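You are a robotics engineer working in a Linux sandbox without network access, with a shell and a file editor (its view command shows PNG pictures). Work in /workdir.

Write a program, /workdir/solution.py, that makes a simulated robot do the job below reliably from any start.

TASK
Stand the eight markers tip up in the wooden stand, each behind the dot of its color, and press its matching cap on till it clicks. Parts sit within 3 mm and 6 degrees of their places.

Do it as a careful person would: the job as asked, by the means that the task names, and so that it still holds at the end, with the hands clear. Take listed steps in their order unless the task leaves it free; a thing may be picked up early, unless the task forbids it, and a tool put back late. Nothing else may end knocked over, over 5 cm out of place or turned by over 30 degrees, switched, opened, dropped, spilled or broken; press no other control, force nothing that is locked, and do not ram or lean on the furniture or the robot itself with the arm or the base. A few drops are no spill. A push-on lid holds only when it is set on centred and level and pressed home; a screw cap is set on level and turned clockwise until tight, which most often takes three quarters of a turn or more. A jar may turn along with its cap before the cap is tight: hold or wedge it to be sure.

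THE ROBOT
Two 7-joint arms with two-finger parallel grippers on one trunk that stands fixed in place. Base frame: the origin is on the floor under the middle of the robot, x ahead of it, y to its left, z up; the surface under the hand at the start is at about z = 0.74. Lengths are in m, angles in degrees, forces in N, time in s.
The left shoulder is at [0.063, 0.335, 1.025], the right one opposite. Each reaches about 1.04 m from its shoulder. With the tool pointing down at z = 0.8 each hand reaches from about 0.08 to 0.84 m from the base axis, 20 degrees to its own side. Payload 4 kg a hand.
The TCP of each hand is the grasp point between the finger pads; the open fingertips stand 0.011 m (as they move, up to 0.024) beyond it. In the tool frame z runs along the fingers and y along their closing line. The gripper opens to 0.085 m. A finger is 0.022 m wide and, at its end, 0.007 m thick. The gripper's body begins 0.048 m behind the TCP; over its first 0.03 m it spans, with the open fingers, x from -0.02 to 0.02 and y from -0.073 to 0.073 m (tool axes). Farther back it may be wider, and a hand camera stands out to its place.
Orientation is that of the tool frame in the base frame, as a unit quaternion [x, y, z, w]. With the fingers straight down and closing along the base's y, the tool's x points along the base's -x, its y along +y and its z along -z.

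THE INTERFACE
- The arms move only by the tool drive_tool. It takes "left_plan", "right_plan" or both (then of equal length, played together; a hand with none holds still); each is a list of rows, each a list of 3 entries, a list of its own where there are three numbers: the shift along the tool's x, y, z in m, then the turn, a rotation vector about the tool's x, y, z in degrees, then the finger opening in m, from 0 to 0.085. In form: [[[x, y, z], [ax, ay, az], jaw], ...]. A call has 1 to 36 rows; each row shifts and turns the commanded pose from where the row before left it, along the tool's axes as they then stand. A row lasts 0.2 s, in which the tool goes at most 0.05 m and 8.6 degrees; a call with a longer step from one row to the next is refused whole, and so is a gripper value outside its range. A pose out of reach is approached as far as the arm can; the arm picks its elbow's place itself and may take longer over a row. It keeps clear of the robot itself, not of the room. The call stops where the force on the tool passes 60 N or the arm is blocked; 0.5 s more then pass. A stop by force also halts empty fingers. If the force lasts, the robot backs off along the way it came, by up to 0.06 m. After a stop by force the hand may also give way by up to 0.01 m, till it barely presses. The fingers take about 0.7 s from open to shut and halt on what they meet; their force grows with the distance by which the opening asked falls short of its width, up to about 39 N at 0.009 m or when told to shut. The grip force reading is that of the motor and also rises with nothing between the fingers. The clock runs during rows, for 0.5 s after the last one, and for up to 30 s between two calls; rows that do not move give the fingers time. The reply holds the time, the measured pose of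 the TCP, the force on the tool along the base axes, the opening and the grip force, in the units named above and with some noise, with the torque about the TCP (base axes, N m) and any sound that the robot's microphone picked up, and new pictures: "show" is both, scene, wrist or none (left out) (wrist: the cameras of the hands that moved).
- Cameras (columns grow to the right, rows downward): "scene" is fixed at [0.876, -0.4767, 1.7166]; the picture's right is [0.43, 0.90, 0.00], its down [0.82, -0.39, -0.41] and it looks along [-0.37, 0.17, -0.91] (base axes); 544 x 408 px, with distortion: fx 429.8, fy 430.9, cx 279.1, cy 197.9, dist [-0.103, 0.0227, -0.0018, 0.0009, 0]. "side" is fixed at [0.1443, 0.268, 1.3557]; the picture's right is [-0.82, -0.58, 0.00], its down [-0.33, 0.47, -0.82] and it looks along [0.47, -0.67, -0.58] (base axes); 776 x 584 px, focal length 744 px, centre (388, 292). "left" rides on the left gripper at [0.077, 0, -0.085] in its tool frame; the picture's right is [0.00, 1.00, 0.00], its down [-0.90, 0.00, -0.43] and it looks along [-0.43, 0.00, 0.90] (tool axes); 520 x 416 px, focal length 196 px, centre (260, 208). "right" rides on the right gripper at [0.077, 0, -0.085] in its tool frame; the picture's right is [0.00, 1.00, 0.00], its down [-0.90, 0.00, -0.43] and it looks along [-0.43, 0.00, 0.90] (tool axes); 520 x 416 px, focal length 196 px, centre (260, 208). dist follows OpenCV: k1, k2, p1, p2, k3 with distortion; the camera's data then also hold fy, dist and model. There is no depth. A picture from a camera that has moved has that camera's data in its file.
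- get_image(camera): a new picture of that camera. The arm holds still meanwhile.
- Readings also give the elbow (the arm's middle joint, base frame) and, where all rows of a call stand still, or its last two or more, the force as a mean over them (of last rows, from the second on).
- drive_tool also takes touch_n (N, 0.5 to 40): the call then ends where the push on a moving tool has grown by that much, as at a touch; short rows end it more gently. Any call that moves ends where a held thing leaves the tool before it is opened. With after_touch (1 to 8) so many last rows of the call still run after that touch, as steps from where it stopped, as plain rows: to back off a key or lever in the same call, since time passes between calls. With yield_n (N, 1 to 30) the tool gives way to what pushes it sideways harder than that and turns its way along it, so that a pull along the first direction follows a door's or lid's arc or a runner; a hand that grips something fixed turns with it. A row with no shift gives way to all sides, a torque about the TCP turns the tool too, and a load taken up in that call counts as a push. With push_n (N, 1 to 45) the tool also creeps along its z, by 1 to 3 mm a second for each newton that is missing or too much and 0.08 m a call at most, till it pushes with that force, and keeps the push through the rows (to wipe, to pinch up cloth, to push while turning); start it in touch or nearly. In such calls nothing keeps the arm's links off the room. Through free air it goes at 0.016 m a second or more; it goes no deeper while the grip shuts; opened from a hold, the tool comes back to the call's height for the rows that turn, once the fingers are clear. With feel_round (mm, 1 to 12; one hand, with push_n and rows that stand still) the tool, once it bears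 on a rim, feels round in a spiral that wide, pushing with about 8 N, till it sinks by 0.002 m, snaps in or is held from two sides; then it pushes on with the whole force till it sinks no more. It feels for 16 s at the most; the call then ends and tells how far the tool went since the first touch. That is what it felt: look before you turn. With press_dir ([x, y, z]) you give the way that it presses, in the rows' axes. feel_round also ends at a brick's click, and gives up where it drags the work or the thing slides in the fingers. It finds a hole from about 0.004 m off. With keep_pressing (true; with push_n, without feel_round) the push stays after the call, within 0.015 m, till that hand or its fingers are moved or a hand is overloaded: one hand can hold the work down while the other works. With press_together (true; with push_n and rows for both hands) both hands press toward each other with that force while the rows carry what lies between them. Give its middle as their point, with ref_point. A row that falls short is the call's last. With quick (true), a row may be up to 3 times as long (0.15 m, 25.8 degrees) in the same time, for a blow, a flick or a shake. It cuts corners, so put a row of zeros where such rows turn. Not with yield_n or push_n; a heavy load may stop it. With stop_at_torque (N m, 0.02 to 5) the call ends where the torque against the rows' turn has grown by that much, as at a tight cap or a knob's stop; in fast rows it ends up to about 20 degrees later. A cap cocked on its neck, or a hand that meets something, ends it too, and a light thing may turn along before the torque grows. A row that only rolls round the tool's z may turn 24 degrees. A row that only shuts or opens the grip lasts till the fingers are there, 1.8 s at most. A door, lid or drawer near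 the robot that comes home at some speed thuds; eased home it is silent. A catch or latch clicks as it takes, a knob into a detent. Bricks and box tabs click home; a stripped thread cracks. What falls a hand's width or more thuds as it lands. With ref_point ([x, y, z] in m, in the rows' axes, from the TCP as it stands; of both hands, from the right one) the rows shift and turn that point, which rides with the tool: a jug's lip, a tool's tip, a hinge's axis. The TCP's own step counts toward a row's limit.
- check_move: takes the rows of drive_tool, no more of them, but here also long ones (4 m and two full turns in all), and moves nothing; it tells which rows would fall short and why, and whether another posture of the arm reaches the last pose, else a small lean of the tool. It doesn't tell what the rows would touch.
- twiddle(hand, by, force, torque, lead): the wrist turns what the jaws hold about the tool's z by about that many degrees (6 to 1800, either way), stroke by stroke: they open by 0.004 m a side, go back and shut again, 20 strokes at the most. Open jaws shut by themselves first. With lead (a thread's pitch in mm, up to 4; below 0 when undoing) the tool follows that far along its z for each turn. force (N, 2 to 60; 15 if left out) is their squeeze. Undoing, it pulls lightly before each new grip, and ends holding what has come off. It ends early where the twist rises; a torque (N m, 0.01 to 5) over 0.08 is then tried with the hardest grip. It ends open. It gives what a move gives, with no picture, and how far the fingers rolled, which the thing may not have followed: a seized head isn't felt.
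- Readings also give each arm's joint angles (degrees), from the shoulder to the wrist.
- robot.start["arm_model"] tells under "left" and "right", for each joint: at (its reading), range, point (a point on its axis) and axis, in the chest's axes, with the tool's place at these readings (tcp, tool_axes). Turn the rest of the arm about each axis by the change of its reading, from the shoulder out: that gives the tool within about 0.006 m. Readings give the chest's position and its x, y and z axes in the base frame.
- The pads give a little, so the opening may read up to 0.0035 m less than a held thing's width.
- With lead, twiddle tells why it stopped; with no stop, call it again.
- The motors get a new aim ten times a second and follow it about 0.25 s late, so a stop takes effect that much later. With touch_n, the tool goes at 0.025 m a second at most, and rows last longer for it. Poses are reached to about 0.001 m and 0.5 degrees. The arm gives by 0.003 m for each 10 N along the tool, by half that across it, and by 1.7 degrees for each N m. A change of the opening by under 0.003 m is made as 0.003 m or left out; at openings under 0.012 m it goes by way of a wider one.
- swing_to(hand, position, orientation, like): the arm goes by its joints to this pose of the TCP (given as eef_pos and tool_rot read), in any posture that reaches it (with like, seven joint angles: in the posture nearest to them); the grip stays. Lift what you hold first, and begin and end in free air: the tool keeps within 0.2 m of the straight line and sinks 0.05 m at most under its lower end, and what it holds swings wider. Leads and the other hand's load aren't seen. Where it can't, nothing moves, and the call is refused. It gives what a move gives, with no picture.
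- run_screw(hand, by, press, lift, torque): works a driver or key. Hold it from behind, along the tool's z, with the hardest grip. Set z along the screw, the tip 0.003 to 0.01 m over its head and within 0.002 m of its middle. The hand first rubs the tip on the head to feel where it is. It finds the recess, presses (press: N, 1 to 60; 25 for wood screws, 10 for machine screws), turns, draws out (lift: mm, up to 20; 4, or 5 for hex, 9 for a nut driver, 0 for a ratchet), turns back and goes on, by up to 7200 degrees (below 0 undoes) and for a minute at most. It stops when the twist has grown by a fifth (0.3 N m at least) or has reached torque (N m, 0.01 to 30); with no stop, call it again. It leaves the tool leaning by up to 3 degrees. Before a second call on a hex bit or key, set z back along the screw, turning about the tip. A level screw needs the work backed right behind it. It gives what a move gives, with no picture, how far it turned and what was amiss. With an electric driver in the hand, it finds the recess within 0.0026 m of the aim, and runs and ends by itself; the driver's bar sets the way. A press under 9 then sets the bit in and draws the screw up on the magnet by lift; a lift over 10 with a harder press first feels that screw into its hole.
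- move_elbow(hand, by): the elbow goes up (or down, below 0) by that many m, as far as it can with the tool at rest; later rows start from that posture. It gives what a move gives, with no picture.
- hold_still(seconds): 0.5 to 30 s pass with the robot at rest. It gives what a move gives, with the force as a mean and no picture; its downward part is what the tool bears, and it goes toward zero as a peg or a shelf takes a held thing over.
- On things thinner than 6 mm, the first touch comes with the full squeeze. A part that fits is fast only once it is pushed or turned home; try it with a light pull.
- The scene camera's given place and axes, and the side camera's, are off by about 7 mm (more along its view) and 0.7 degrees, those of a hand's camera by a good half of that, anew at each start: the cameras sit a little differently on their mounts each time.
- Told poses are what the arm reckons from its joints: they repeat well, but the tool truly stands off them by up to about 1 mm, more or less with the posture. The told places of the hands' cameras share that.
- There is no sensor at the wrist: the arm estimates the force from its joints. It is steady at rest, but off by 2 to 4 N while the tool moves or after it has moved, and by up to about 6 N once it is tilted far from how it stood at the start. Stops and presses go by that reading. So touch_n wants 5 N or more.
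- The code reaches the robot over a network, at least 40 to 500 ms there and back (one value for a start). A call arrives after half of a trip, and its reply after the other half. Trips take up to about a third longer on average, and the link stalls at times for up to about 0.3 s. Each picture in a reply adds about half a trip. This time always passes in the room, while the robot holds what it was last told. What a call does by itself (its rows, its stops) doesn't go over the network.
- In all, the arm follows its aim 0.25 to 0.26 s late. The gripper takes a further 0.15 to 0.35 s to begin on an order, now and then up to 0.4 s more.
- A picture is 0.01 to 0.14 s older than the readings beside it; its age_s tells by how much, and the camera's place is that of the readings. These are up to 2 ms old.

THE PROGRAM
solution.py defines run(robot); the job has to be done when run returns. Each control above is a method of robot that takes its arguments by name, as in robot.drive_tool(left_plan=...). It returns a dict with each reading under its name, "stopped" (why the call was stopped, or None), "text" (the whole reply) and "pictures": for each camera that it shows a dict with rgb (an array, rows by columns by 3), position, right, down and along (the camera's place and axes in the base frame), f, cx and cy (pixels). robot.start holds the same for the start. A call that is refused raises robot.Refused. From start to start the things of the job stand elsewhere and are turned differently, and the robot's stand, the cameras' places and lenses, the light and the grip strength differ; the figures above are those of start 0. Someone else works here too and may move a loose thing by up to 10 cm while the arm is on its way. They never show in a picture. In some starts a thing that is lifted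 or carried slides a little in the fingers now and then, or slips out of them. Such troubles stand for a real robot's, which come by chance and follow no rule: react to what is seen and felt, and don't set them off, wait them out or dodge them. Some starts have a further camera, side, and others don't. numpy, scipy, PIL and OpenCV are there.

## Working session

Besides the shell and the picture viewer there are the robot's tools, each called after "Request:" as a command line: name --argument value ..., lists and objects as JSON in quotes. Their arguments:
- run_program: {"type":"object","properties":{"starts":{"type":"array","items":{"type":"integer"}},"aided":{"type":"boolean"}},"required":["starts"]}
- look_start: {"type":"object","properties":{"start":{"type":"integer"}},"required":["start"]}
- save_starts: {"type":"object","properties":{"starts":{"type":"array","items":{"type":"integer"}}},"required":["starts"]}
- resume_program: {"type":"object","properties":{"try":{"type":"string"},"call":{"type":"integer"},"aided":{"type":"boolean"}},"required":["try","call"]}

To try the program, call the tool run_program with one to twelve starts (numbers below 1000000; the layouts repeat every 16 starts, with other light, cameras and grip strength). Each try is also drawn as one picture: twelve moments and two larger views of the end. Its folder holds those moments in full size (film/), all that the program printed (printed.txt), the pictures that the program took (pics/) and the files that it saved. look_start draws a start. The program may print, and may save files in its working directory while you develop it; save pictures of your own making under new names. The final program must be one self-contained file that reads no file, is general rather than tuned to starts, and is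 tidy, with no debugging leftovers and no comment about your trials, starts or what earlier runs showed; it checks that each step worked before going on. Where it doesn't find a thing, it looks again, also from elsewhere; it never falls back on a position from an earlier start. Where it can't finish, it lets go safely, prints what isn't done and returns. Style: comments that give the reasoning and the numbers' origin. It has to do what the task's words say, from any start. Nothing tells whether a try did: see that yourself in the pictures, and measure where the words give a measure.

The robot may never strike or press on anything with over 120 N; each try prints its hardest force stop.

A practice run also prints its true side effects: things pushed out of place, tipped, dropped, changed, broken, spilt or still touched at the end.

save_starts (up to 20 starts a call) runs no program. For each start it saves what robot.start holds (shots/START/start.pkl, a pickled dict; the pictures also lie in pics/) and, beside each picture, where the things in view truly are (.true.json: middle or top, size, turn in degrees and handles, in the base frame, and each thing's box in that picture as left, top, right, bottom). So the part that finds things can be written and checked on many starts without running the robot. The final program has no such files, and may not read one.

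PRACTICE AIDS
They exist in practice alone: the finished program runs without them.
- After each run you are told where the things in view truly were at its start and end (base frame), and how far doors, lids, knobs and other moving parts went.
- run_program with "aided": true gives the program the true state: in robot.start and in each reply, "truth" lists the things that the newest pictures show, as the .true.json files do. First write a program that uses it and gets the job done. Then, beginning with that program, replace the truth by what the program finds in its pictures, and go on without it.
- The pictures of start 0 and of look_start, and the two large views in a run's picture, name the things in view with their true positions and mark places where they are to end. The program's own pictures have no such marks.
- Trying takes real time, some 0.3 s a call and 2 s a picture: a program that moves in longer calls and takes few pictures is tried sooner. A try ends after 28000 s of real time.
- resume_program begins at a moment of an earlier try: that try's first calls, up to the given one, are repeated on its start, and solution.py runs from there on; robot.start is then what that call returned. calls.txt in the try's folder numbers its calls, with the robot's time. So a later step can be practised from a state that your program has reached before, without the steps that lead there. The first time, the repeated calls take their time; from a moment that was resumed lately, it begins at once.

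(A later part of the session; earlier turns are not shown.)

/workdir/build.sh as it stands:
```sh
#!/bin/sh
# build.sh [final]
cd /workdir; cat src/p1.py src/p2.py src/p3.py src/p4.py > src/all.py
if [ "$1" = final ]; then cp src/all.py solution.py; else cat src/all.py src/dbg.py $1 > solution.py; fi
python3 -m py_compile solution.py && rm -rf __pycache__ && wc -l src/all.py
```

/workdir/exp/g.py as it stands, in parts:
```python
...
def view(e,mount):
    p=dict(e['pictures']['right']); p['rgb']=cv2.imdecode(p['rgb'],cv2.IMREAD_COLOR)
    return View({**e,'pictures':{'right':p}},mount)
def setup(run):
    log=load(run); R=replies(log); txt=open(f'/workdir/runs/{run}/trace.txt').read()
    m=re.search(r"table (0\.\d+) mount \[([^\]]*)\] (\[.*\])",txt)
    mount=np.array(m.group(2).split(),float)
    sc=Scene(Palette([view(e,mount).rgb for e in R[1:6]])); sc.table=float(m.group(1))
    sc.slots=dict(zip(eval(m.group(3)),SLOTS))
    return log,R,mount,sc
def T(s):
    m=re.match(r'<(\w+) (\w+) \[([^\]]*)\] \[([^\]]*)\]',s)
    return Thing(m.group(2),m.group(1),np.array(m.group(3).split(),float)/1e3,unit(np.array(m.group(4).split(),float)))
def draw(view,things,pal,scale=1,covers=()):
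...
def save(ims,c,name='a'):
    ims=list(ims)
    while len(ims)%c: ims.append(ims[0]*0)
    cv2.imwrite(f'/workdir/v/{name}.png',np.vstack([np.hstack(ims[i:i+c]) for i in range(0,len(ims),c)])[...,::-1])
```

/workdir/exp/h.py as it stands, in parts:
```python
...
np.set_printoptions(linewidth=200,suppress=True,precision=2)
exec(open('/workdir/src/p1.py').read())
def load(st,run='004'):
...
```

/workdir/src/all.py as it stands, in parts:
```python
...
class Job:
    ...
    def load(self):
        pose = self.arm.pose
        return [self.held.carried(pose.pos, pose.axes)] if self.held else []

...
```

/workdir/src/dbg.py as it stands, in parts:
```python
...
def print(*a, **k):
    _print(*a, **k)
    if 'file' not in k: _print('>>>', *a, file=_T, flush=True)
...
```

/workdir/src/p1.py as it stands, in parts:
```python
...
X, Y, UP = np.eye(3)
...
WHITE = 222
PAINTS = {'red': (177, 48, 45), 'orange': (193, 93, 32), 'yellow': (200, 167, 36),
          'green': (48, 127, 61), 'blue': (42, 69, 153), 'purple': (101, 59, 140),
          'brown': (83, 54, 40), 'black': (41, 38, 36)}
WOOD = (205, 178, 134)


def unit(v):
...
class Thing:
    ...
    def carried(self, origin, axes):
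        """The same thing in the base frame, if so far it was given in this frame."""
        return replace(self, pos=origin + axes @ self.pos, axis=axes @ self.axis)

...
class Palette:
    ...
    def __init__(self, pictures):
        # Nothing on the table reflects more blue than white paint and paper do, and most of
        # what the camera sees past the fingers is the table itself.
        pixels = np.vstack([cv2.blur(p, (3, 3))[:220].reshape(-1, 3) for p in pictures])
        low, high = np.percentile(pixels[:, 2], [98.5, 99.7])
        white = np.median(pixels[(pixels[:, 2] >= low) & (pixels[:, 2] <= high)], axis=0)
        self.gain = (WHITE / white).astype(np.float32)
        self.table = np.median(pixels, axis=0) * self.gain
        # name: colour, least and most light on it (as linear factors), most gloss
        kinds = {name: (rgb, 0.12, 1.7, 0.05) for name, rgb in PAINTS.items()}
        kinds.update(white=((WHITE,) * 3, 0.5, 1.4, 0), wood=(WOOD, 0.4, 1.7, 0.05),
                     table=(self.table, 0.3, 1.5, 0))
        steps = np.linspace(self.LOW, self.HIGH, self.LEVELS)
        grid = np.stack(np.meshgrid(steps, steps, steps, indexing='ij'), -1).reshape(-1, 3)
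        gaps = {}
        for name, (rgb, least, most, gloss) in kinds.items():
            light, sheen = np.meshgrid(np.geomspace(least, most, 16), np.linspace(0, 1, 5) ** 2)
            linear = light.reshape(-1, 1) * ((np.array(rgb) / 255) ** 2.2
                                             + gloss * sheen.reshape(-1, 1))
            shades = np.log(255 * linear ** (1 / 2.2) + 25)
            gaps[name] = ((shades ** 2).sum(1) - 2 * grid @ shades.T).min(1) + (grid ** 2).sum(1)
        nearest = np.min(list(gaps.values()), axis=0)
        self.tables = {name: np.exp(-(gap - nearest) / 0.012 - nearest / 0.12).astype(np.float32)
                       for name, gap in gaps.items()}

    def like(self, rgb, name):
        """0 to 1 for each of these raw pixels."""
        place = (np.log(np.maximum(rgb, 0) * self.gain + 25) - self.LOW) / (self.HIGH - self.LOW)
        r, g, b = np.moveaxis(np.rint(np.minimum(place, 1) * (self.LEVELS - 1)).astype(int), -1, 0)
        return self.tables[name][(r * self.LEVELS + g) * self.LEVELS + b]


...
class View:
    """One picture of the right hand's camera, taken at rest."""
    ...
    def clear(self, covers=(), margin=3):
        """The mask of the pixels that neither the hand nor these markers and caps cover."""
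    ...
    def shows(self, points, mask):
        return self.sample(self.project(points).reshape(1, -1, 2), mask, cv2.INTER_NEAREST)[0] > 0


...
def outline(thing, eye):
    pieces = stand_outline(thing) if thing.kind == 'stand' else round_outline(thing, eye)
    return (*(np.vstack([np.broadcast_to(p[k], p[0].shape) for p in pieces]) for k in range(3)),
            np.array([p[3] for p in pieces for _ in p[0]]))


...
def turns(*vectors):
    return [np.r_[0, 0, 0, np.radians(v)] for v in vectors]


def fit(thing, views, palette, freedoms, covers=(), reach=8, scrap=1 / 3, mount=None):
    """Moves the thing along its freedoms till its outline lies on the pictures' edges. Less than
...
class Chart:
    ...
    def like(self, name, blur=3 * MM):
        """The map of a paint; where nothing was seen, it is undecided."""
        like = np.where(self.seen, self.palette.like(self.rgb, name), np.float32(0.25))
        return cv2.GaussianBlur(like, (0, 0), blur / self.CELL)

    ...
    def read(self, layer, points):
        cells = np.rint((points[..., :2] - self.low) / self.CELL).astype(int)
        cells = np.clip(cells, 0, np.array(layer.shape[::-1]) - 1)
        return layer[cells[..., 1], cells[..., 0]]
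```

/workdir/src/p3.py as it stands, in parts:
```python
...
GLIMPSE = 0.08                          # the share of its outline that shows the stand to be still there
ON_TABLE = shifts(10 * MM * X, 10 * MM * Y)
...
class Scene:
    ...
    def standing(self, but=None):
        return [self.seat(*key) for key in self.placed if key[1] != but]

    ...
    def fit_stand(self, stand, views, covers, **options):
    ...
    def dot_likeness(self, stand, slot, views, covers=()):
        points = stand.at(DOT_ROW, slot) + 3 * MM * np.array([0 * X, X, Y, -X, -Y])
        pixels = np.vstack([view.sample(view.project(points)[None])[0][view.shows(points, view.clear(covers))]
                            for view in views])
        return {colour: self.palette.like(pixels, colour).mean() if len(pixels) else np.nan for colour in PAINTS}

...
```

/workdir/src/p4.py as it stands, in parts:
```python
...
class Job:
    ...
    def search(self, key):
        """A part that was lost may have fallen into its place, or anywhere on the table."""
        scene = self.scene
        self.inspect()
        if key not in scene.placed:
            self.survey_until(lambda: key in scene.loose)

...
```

View /workdir/v/a.png

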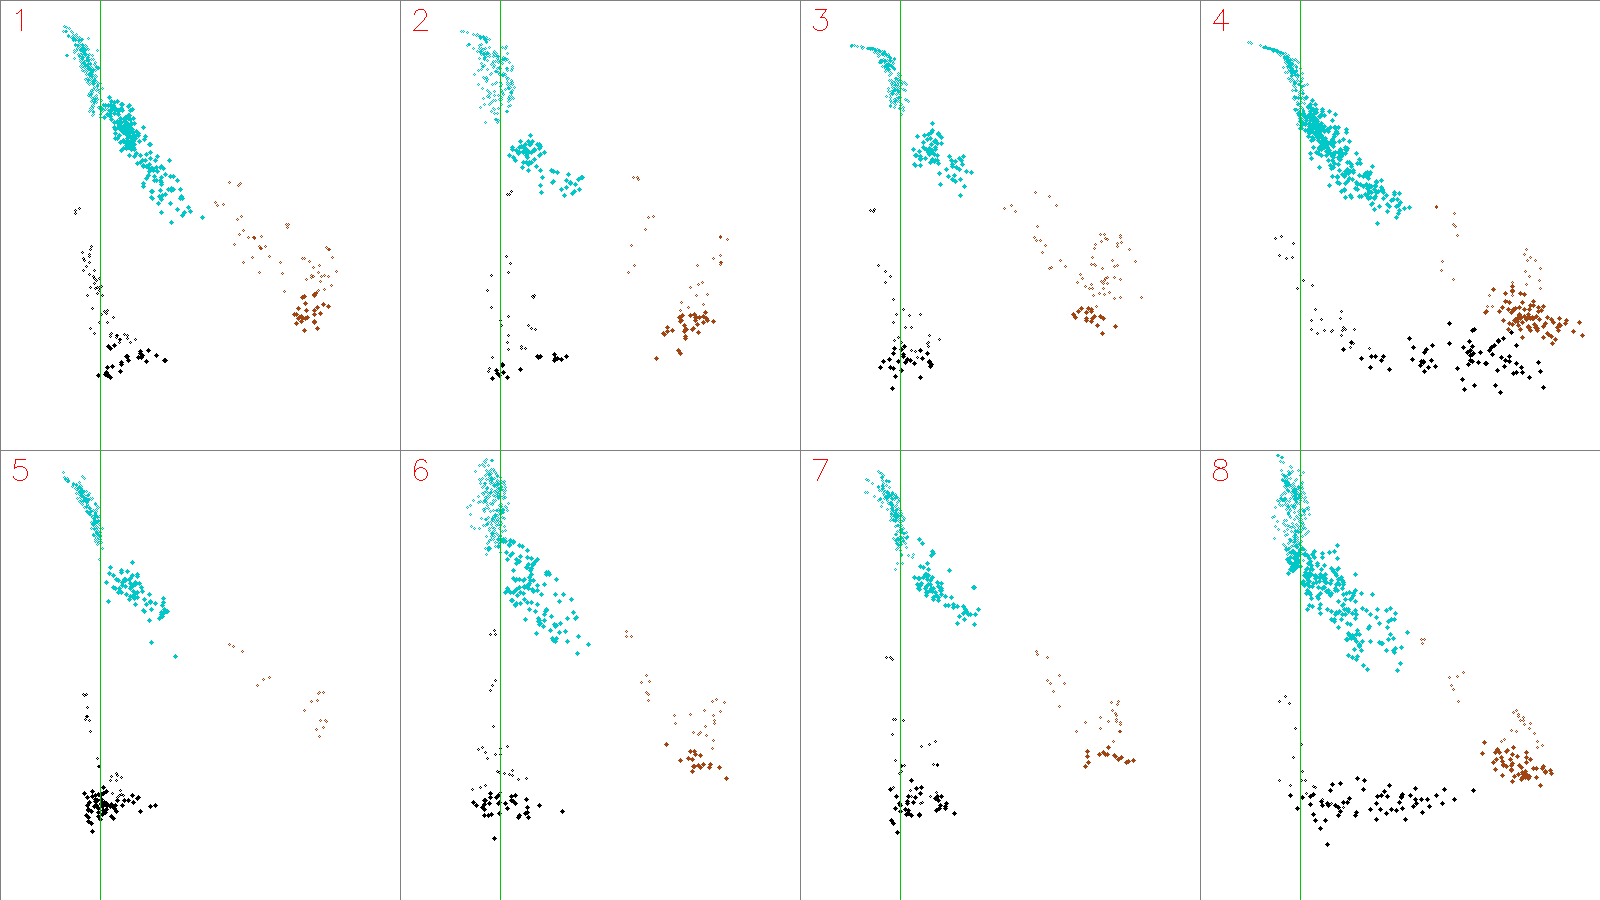

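```bash
cd /workdir && python3 - <<'E'
def sub(f, a, b):
    s=open(f).read(); assert s.count(a)==1, (f,a,s.count(a)); open(f,'w').write(s.replace(a,b))
p1='/workdir/src/p1.py'
sub(p1,"""WOOD = (205, 178, 134)
""","""WOOD = (205, 178, 134)
NEAR_WOOD = {'white': (128, 122, 106), 'black': (38, 30, 19)}   # upright sides catch its warm glow
""")
sub(p1,"""        # name: colour, least and most light on it (as linear factors), most gloss
        kinds = {name: (rgb, 0.12, 1.7, 0.05) for name, rgb in PAINTS.items()}
        kinds.update(white=((WHITE,) * 3, 0.5, 1.4, 0), wood=(WOOD, 0.4, 1.7, 0.05),
                     table=(self.table, 0.3, 1.5, 0))
""","""        # name, colour, least and most light on it (as linear factors), most gloss
        looks = [(name, rgb, 0.3 if name == 'brown' else 0.15, 1.7, 0.05) for name, rgb in PAINTS.items()]
        looks += [(name, rgb, 0.5, 1.2, 0) for name, rgb in NEAR_WOOD.items()]
        looks += [('white', (WHITE,) * 3, 0.3, 1.4, 0), ('wood', WOOD, 0.4, 1.7, 0.05),
                  ('table', self.table, 0.3, 1.5, 0)]
""")
sub(p1,"        for name, (rgb, least, most, gloss) in kinds.items():","        for name, rgb, least, most, gloss in looks:")
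sub(p1,"""            gaps[name] = ((shades ** 2).sum(1) - 2 * grid @ shades.T).min(1) + (grid ** 2).sum(1)
""","""            gap = ((shades ** 2).sum(1) - 2 * grid @ shades.T).min(1) + (grid ** 2).sum(1)
            gaps[name] = np.minimum(gap, gaps.get(name, gap))
""")
E
cp src/all.py exp/old_all.py; ./build.sh; cat > exp/s5.py <<'E'
import pickle,numpy as np
d=pickle.load(open('/workdir/exp/cols.pkl','rb'))
for f in ('exp/old_all.py','src/all.py'):
    g={}; exec(open('/workdir/'+f).read(),g)
    pic=np.zeros((416,520,3),np.float32); pic[:]=(141,160,152); pic[:20]=222
    pal=g['Palette']([pic]); names=list(g['PAINTS'])+['white','wood','table']
    print(f)
    for name in names[:9]:
        for how in ('lying','up'):
            L=[pal.like(np.array(d[st,name,how]),name).mean() for st in range(1,9) if d.get((st,name,how))]
            allpx=np.vstack([d[st,name,how] for st in range(1,9) if d.get((st,name,how))])
            conf={o:pal.like(allpx,o).mean() for o in names if o!=name}
            print(f'{name:7}{how:6} mean {np.mean(L):.2f} min {min(L):.2f}', ' '.join(f'{o}:{v:.2f}' for o,v in conf.items() if v>0.1), np.median(allpx,axis=0).round())
E
python3 exp/s5.py
```

```text
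1454 src/all.py
exp/old_all.py
red    lying  mean 0.95 min 0.90  [182.  46.  43.]
red    up     mean 0.90 min 0.85  [134.  33.  27.]
orange lying  mean 0.95 min 0.93  [215. 108.  39.]
orange up     mean 0.89 min 0.78  [160.  74.  21.]
yellow lying  mean 0.70 min 0.52  [223. 191.  28.]
yellow up     mean 0.47 min 0.29  [155. 126.  12.]
green  lying  mean 0.93 min 0.89  [ 48. 137.  66.]
green  up     mean 0.88 min 0.81  [35. 94. 42.]
blue   lying  mean 0.96 min 0.92  [ 45.  78. 171.]
blue   up     mean 0.93 min 0.89  [ 32.  56. 118.]
purple lying  mean 0.95 min 0.93  [106.  58. 156.]
purple up     mean 0.96 min 0.94  [73. 41. 98.]
brown  lying  mean 0.98 min 0.97 orange:0.17 [92. 61. 46.]
brown  up     mean 0.94 min 0.84 orange:0.33 [64. 42. 27.]
black  lying  mean 0.97 min 0.89 brown:0.25 [44. 43. 41.]
black  up     mean 0.82 min 0.11 brown:0.46 [33. 32. 27.]
white  lying  mean 0.98 min 0.97 table:0.15 [214. 215. 219.]
white  up     mean 0.23 min 0.00 brown:0.22 wood:0.29 table:0.68 [140. 138. 128.]
src/all.py
red    lying  mean 0.95 min 0.90  [182.  46.  43.]
red    up     mean 0.90 min 0.85  [134.  33.  27.]
orange lying  mean 0.95 min 0.93  [215. 108.  39.]
orange up     mean 0.89 min 0.78  [160.  74.  21.]
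yellow lying  mean 0.70 min 0.52  [223. 191.  28.]
yellow up     mean 0.47 min 0.29  [155. 126.  12.]
green  lying  mean 0.93 min 0.90  [ 48. 137.  66.]
green  up     mean 0.89 min 0.81  [35. 94. 42.]
blue   lying  mean 0.96 min 0.92  [ 45.  78. 171.]
blue   up     mean 0.94 min 0.89  [ 32.  56. 118.]
purple lying  mean 0.95 min 0.94  [106.  58. 156.]
purple up     mean 0.96 min 0.94  [73. 41. 98.]
brown  lying  mean 0.98 min 0.97 orange:0.15 [92. 61. 46.]
brown  up     mean 0.95 min 0.90 orange:0.10 [64. 42. 27.]
black  lying  mean 0.97 min 0.89  [44. 43. 41.]
black  up     mean 0.95 min 0.83 brown:0.11 [33. 32. 27.]
white  lying  mean 0.98 min 0.98 table:0.15 [214. 215. 219.]
white  up     mean 0.96 min 0.95 brown:0.13 wood:0.14 table:0.42 [140. 138. 128.]
```

```bash
cd /workdir && sed -i "s/'red': (177, 48, 45), 'orange': (193, 93, 32), 'yellow': (200, 167, 36)/'red': (177, 44, 38), 'orange': (193, 92, 26), 'yellow': (200, 166, 17)/; s/'green': (48, 127, 61), 'blue': (42, 69, 153), 'purple': (101, 59, 140)/'green': (45, 127, 58), 'blue': (40, 70, 153), 'purple': (101, 56, 140)/" src/p1.py && ./build.sh && python3 exp/s5.py | tail -18; for s in 2 5 6 7 8; do echo == $s; grep -B3 -E ">>>.*the stand has moved" runs/011_start$s/trace.txt | cut -c1-190; done; grep -h -B1 "find_stand -> None" runs/011_start*/trace.txt | cut -c1-190
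```

```text
1454 src/all.py
red    lying  mean 0.97 min 0.96  [182.  46.  43.]
red    up     mean 0.97 min 0.95  [134.  33.  27.]
orange lying  mean 0.97 min 0.96  [215. 108.  39.]
orange up     mean 0.96 min 0.92  [160.  74.  21.]
yellow lying  mean 0.93 min 0.89  [223. 191.  28.]
yellow up     mean 0.94 min 0.85  [155. 126.  12.]
green  lying  mean 0.95 min 0.92  [ 48. 137.  66.]
green  up     mean 0.91 min 0.83  [35. 94. 42.]
blue   lying  mean 0.97 min 0.94  [ 45.  78. 171.]
blue   up     mean 0.95 min 0.90  [ 32.  56. 118.]
purple lying  mean 0.97 min 0.95  [106.  58. 156.]
purple up     mean 0.97 min 0.95  [73. 41. 98.]
brown  lying  mean 0.99 min 0.98 orange:0.12 [92. 61. 46.]
brown  up     mean 0.95 min 0.90  [64. 42. 27.]
black  lying  mean 0.97 min 0.89  [44. 43. 41.]
black  up     mean 0.95 min 0.83 brown:0.11 [33. 32. 27.]
white  lying  mean 0.98 min 0.98 table:0.15 [214. 215. 219.]
white  up     mean 0.96 min 0.95 brown:0.13 wood:0.14 table:0.42 [140. 138. 128.]
== 2
   find -> <green marker [ 592.3 -154.6  760.2] [1.    0.002 0.01 ] q0.92> err [-0.7  0.4  0.2] tilt 90 [View44][marker,green]
   go P([ 589.3 -154.6  832.7] [180.1   0.    0. ]) -> None J[40, 50, 41, 80, -35, 63, 7] t447.9
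   find_stand -> <wood stand [ 578.8 -371.5  772.2] [ 0.999 -0.046  0.   ] q0.60> err [4.8 0.5 0.2] tilt 0 [View45]
>>> green marker: the stand has moved
--
   go P([ 440.  -402.6  820. ] [270.    1.5   0. ]) -> None J[7, 31, 23, 117, -17, 35, 117] t469.5
   grip View47 <green marker [ 3.  -0.  16.5] [ 1.     0.    -0.026] q0.90> -> <green marker [ 3.5  0.3 16.7] [ 1.     0.    -0.023] q0.91> err [-0.3  1.7  2. ] tilt 92
   find_stand -> <wood stand [ 573.6 -371.4  771.7] [ 0.996 -0.085  0.   ] q0.98> err [-0.4  0.6 -0.3] tilt 0 [View47]
>>> green marker: the stand has moved
--
   choose -> G(180,0,-3) 
   go P([589.3 -60.9 915.8] [180.   0.   0.]) -> None J[51, 53, 56, 65, -42, 82, -1] t603.5
   find_stand -> <wood stand [ 577.8 -371.5  772.3] [ 0.999 -0.053  0.   ] q0.73> err [3.8 0.5 0.3] tilt 0 [View60]
>>> purple marker: the stand has moved
== 5
   go P([ 460.  -402.4  820.3] [270.    1.3   0. ]) -> None J[14, 34, 33, 113, -27, 40, 126] t601.2
   grip View70 <black marker [ 2.8  0.  17.5] [ 1.     0.    -0.023] q0.90> -> <black marker [ 3.8 -0.3 16.9] [ 1.     0.    -0.016] q0.90> err [0.6 0.9 1.1] tilt 91
   find_stand -> <wood stand [ 617.3 -378.6  772.3] [ 0.999 -0.041  0.   ] q0.97> err [ 0.3 -0.6  0.3] tilt 0 [View70]
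>>> black marker: the stand has moved
== 6
== 7
== 8
   go P([ 662.4 -248.   838.1] [60.  0.  0.]) -> None J[36, 68, 75, 68, -64, 86, -92] t1038.7
   find_stand -> None  [View120]
--
   go P([ 704.9 -341.3  838.1] [60.  0.  0.]) -> None J[22, 68, 69, 56, -61, 86, -90] t1253.3
   find_stand -> None  [View151]
--
   go P([ 639.2 -434.2  837.9] [60.  0.  0.]) -> None J[18, 62, 66, 72, -56, 79, -75] t953.4
   find_stand -> None  [View95]
--
   grip View40 <brown marker [-8.8 -0.  17.2] [-0.708 -0.    -0.706] q0.91> -> <brown marker [-9.   0.5 16.7] [-0.703  0.    -0.711] q0.55> err [-1.1 -0.5  0.2] tilt 0
   find_stand -> None  [View40]
--
   grip View46 <brown marker [-9.   0.5 16.7] [-0.703  0.    -0.711] q0.55> -> <brown marker [-8.7  0.5 16.4] [-0.694  0.    -0.72 ] q0.67> err [-1.2 -0.5 -0.2] tilt 1
   find_stand -> None  [View46]
--
   go P([589.1 -14.  831. ] [180.1   0.    0. ]) -> None J[54, 61, 55, 65, -48, 75, -3] t689.6
   find_stand -> None  [View84]
```

```bash
cd /workdir && cat > exp/s6.py <<'E'
exec(open('/workdir/exp/g.py').read())
def state(run,n):
    log,R,mount,sc=setup(run); held=None
    for l in open(f'/workdir/runs/{run}/trace.txt'):
        m=re.match(r'\s+grip View(\d+) (<.*?>) -> (<.*?>|KEPT)',l)
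        if m and int(m.group(1))==n: held=T(m.group(2) if m.group(3)=='KEPT' else m.group(3))
        if l.startswith('   find_stand') and re.search(rf'View{n}\b',l): break
        m=re.match(r'\s+find_stand -> (<.*?>)',l)
        if m: sc.stand=T(m.group(1))
        m=re.match(r'set_in_place #\d+ \[(\w+),(\w+)\]',l)
        if m: pend=m.groups()
        if l.startswith('   is_seated') and 'True' in l: sc.placed.add(tuple(re.search(r'\[(\w+),(\w+)\]',l).groups()))
    v=view(R[n],mount)
    return sc,v,[held.carried(*v.tool)] if held else []
if __name__=='__main__':
  ims=[]
  for st,n in ((2,45),(6,120),(7,95),(8,40),(8,46),(8,84)):
    sc,v,load_=state(f'011_start{st}',n)
    s=sc.fit_stand(sc.stand,[v],load_,scrap=GLIMPSE); s2=fit(sc.stand,[v],sc.palette,ON_TABLE+turns(3*UP),load_+sc.standing(),scrap=GLIMPSE)
    print(st,n,round(s.quality,2),round(s2.quality,2),(s2.pos-sc.stand.pos)*1e3, np.mean(v.shows(outline(sc.stand,v.origin)[0],v.clear(load_+sc.standing()))), [round(sc.dot_likeness(s2,sl,[v],load_+sc.standing())[c],2) for c,sl in sc.slots.items()])
    ims.append(draw(v,[sc.stand],sc.palette,1.5,load_+sc.standing())[:480])
  save(ims,2)
E
python3 exp/s6.py
```

```text
2 45 0.63 0.74 [ 0.094 -0.239  0.   ] 0.125 [nan, nan, nan, nan, nan, nan, nan, np.float32(0.97)]
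6 120 0.54 0.55 [ 1.117 -0.014  0.   ] 0.08223684210526316 [nan, nan, nan, nan, nan, np.float32(0.85), nan, nan]
7 95 0.0 0.94 [-0.247 -0.111  0.   ] 0.08881578947368421 [np.float32(0.27), nan, nan, nan, nan, nan, nan, nan]
8 40 0.0 0.79 [0.756 0.078 0.   ] 0.2730263157894737 [np.float32(0.04), np.float32(0.0), np.float32(0.0), nan, nan, nan, nan, nan]
8 46 0.0 0.79 [0.068 0.153 0.   ] 0.27960526315789475 [np.float32(0.07), np.float32(0.0), np.float32(0.01), nan, nan, nan, nan, nan]
8 84 0.65 0.65 [-0.91   0.087  0.   ] 0.07894736842105263 [np.float32(0.99), nan, nan, nan, nan, nan, nan, nan]
```

View /workdir/v/a.png

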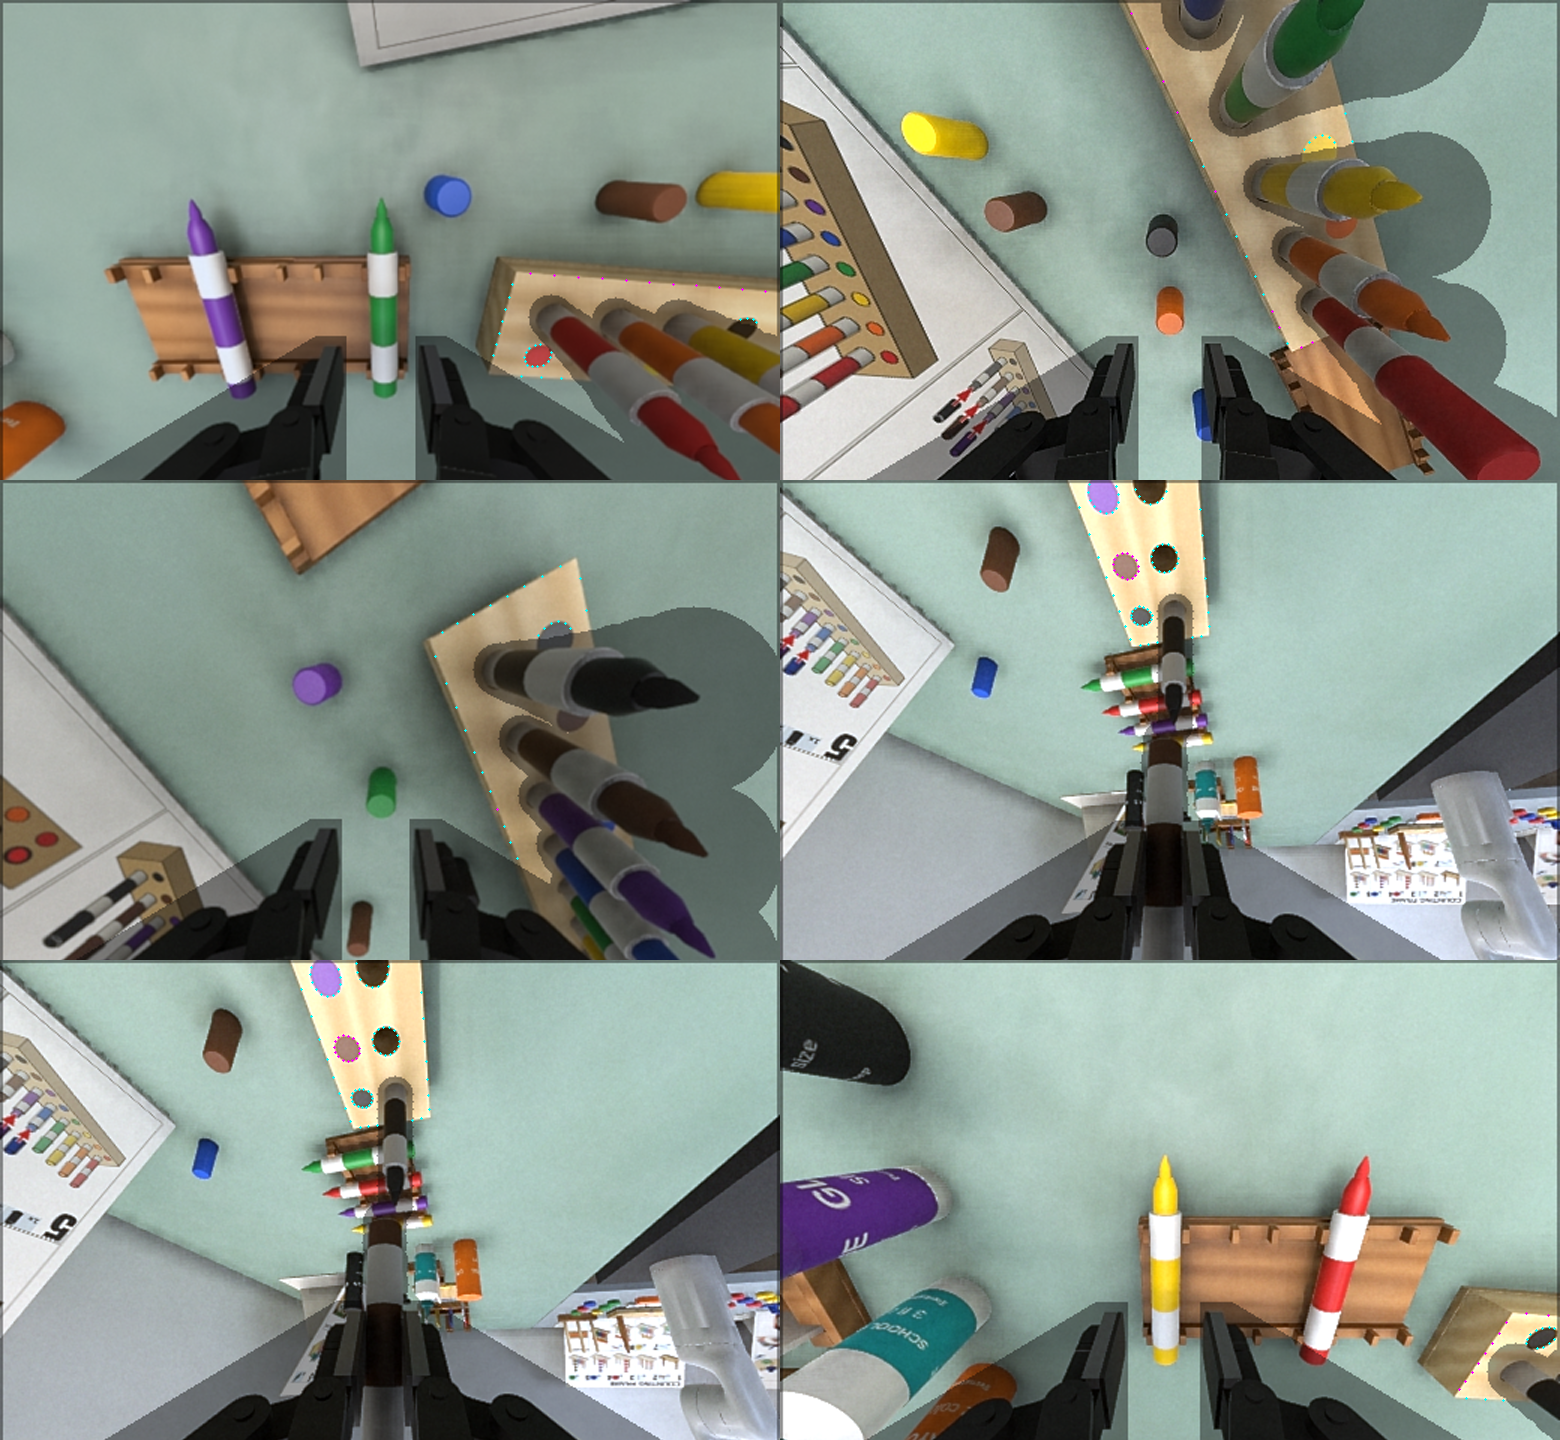

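```bash
cd /workdir && grep -m2 -B9 ">>> green cap: the hand touched" runs/011_start6/trace.txt | cut -c1-200; echo; grep -B9 ">>> black marker: the hand touched" runs/011_start1/trace.txt | cut -c1-200; echo; grep -h -B2 "slipped out" runs/011_start*/trace.txt | grep -v "^--" | cut -c1-150
```

```text
   boxed_in <orange cap [ 662.5 -247.4  759.1] [0. 0. 1.] q0.70> -> False 
   boxed_in <yellow cap [ 710.7 -384.2  759.1] [0. 0. 1.] q0.78> -> False 
take #96 [cap,green]
   choose -> G(173,0,0) 
   go P([ 611.4 -521.6  820.6] [173.2   0.    0. ]) -> None J[-22, 50, -6, 73, 6, 58, 8] t215.4
   find_stand -> <wood stand [ 576.7 -339.3  772. ] [1.    0.003 0.   ] q0.88> err [ 0.7 -0.3  0. ] tilt 0 [View28]
   find -> <green cap [ 611.4 -521.9  749.1] [-0.997  0.077  0.   ] q0.74> err [ 0.4 -0.9  0.1] tilt 90 [View28][cap,green]
      #102 t221.3 [0.6105, -0.5221, 0.7692] F [-1.5, 0.7, 6.2] w 0.032 
   lower_to P([ 611.4 -521.9  765.6] [175.6   0.    0. ]) -> 0.0036 
>>> green cap: the hand touched something
recover #102
take #103 [cap,green]
   choose -> G(176,0,0) 
   go P([ 611.4 -521.9  820.6] [175.6   0.    0. ]) -> None J[-23, 50, -7, 73, 6, 58, 11] t225.1
   find_stand -> <wood stand [ 576.9 -339.3  772. ] [1.    0.003 0.   ] q0.93> err [ 0.9 -0.3  0. ] tilt 0 [View29]
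   find -> <green cap [ 611.6 -521.9  749.1] [-0.994  0.108  0.   ] q0.75> err [ 0.6 -0.9  0.1] tilt 90 [View29][cap,green]
      #110 t231.8 [0.6115, -0.5221, 0.7694] F [-1.4, 1.1, 6.9] w 0.032 
   lower_to P([ 611.6 -521.9  765.6] [173.8   0.    0. ]) -> 0.0038 
>>> green cap: the hand touched something

take #397 [marker,black]
   choose -> G(138,0,-3) 
   go P([ 588.9 -567.6  915.7] [137.8   0.    0. ]) -> None J[2, 52, 59, 69, -43, 81, 10] t876.1
   find_stand -> <wood stand [ 592.4 -368.   772.1] [ 0.999 -0.033  0.   ] q0.91> err [-0.6  0.   0.1] tilt 0 [View92]
   find -> <black marker [ 589.7 -569.4  755.2] [ 0.73  -0.673  0.122] q0.88> err [-1.3  0.6 -3.8] tilt 81 [View92][marker,black]
   go P([ 587.5 -567.4  827.3] [137.3   0.    0. ]) -> None J[2, 58, 56, 76, -48, 70, 14] t879.9
   find -> <black marker [ 591.  -569.8  758.6] [ 0.727 -0.67   0.148] q0.88> err [-0.   0.2 -0.4] tilt 81 [View93][marker,black]
      #405 t886.8 [0.5893, -0.5676, 0.782] F [-2.2, 1.3, 2.3] w 0.032 stopped in row 10 (right hand): the force on the tool changed by as much as was asked; the
   lower_to P([ 588.8 -567.8  775.7] [137.4   0.    0. ]) -> 0.0063 
>>> black marker: the hand touched something

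   choose -> [[ 0.44   -0.4     0.7401],90,0] 
      #109 t255.5 [0.4394, -0.4037, 0.9045] F [-1.1, 0.9, 0.0] w 0.0 stopped in row 23 (right hand): the held thing left the tool; the commanded pose 
>>> orange marker: the orange marker slipped out
   choose -> 60 
      #335 t733.9 [0.4107, -0.1948, 0.969] F [-3.6, 1.5, 1.9] w 0.0 stopped in row 13 (right hand): the held thing left the tool; the commanded pose i
>>> brown marker: the brown marker slipped out
   choose -> [[ 0.44   -0.42    0.7401],90,0] 
      #382 t836.2 [0.5899, -0.565, 0.9188] F [-1.4, 0.2, 2.5] w 0.0 stopped in row 7 (right hand): the held thing left the tool; the commanded pose is
>>> black marker: the black marker slipped out
   choose -> [[ 0.4    -0.62    0.7401],135,90] 
      #57 t122.1 [0.4383, -0.4156, 0.8412] F [0.2, -0.2, 0.4] w 0.0 stopped in row 4 (right hand): the held thing left the tool; the commanded pose is
>>> red cap: the red cap slipped out
   choose -> [[ 0.44   -0.42    0.7401],90,0] 
      #226 t448.6 [0.4471, -0.4334, 0.9172] F [0.6, 0.5, 1.8] w 0.0 stopped in row 20 (right hand): the held thing left the tool; the commanded pose i
>>> orange marker: the orange marker slipped out
   choose -> 60 
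      #410 t794.6 [0.4172, -0.236, 0.9695] F [-0.1, -0.2, 1.0] w 0.0 stopped in row 15 (right hand): the held thing left the tool; the commanded pose 
>>> purple marker: the purple marker slipped out
   choose -> [[ 0.38   -0.36    0.7401],90,0] 
      #293 t539.5 [0.3819, -0.3624, 0.9203] F [1.0, -0.4, 2.3] w 0.0 stopped in row 22 (right hand): the held thing left the tool; the commanded pose 
>>> blue marker: the blue marker slipped out
   choose -> 60 
      #415 t769.0 [0.3766, -0.3548, 0.9696] F [0.1, 0.3, 2.9] w 0.0 stopped in row 10 (right hand): the held thing left the tool; the commanded pose i
>>> yellow marker: the yellow marker slipped out
   choose -> 60 
      #484 t887.1 [0.4402, -0.2535, 0.8653] F [-0.5, 0.6, 2.9] w 0.0 stopped in row 3 (right hand): the held thing left the tool; the commanded pose i
>>> orange marker: the orange marker slipped out
   choose -> 60 
      #512 t940.3 [0.4349, -0.2567, 0.9462] F [0.5, 0.3, 1.8] w 0.0 stopped in row 7 (right hand): the held thing left the tool; the commanded pose is
>>> orange marker: the orange marker slipped out
```

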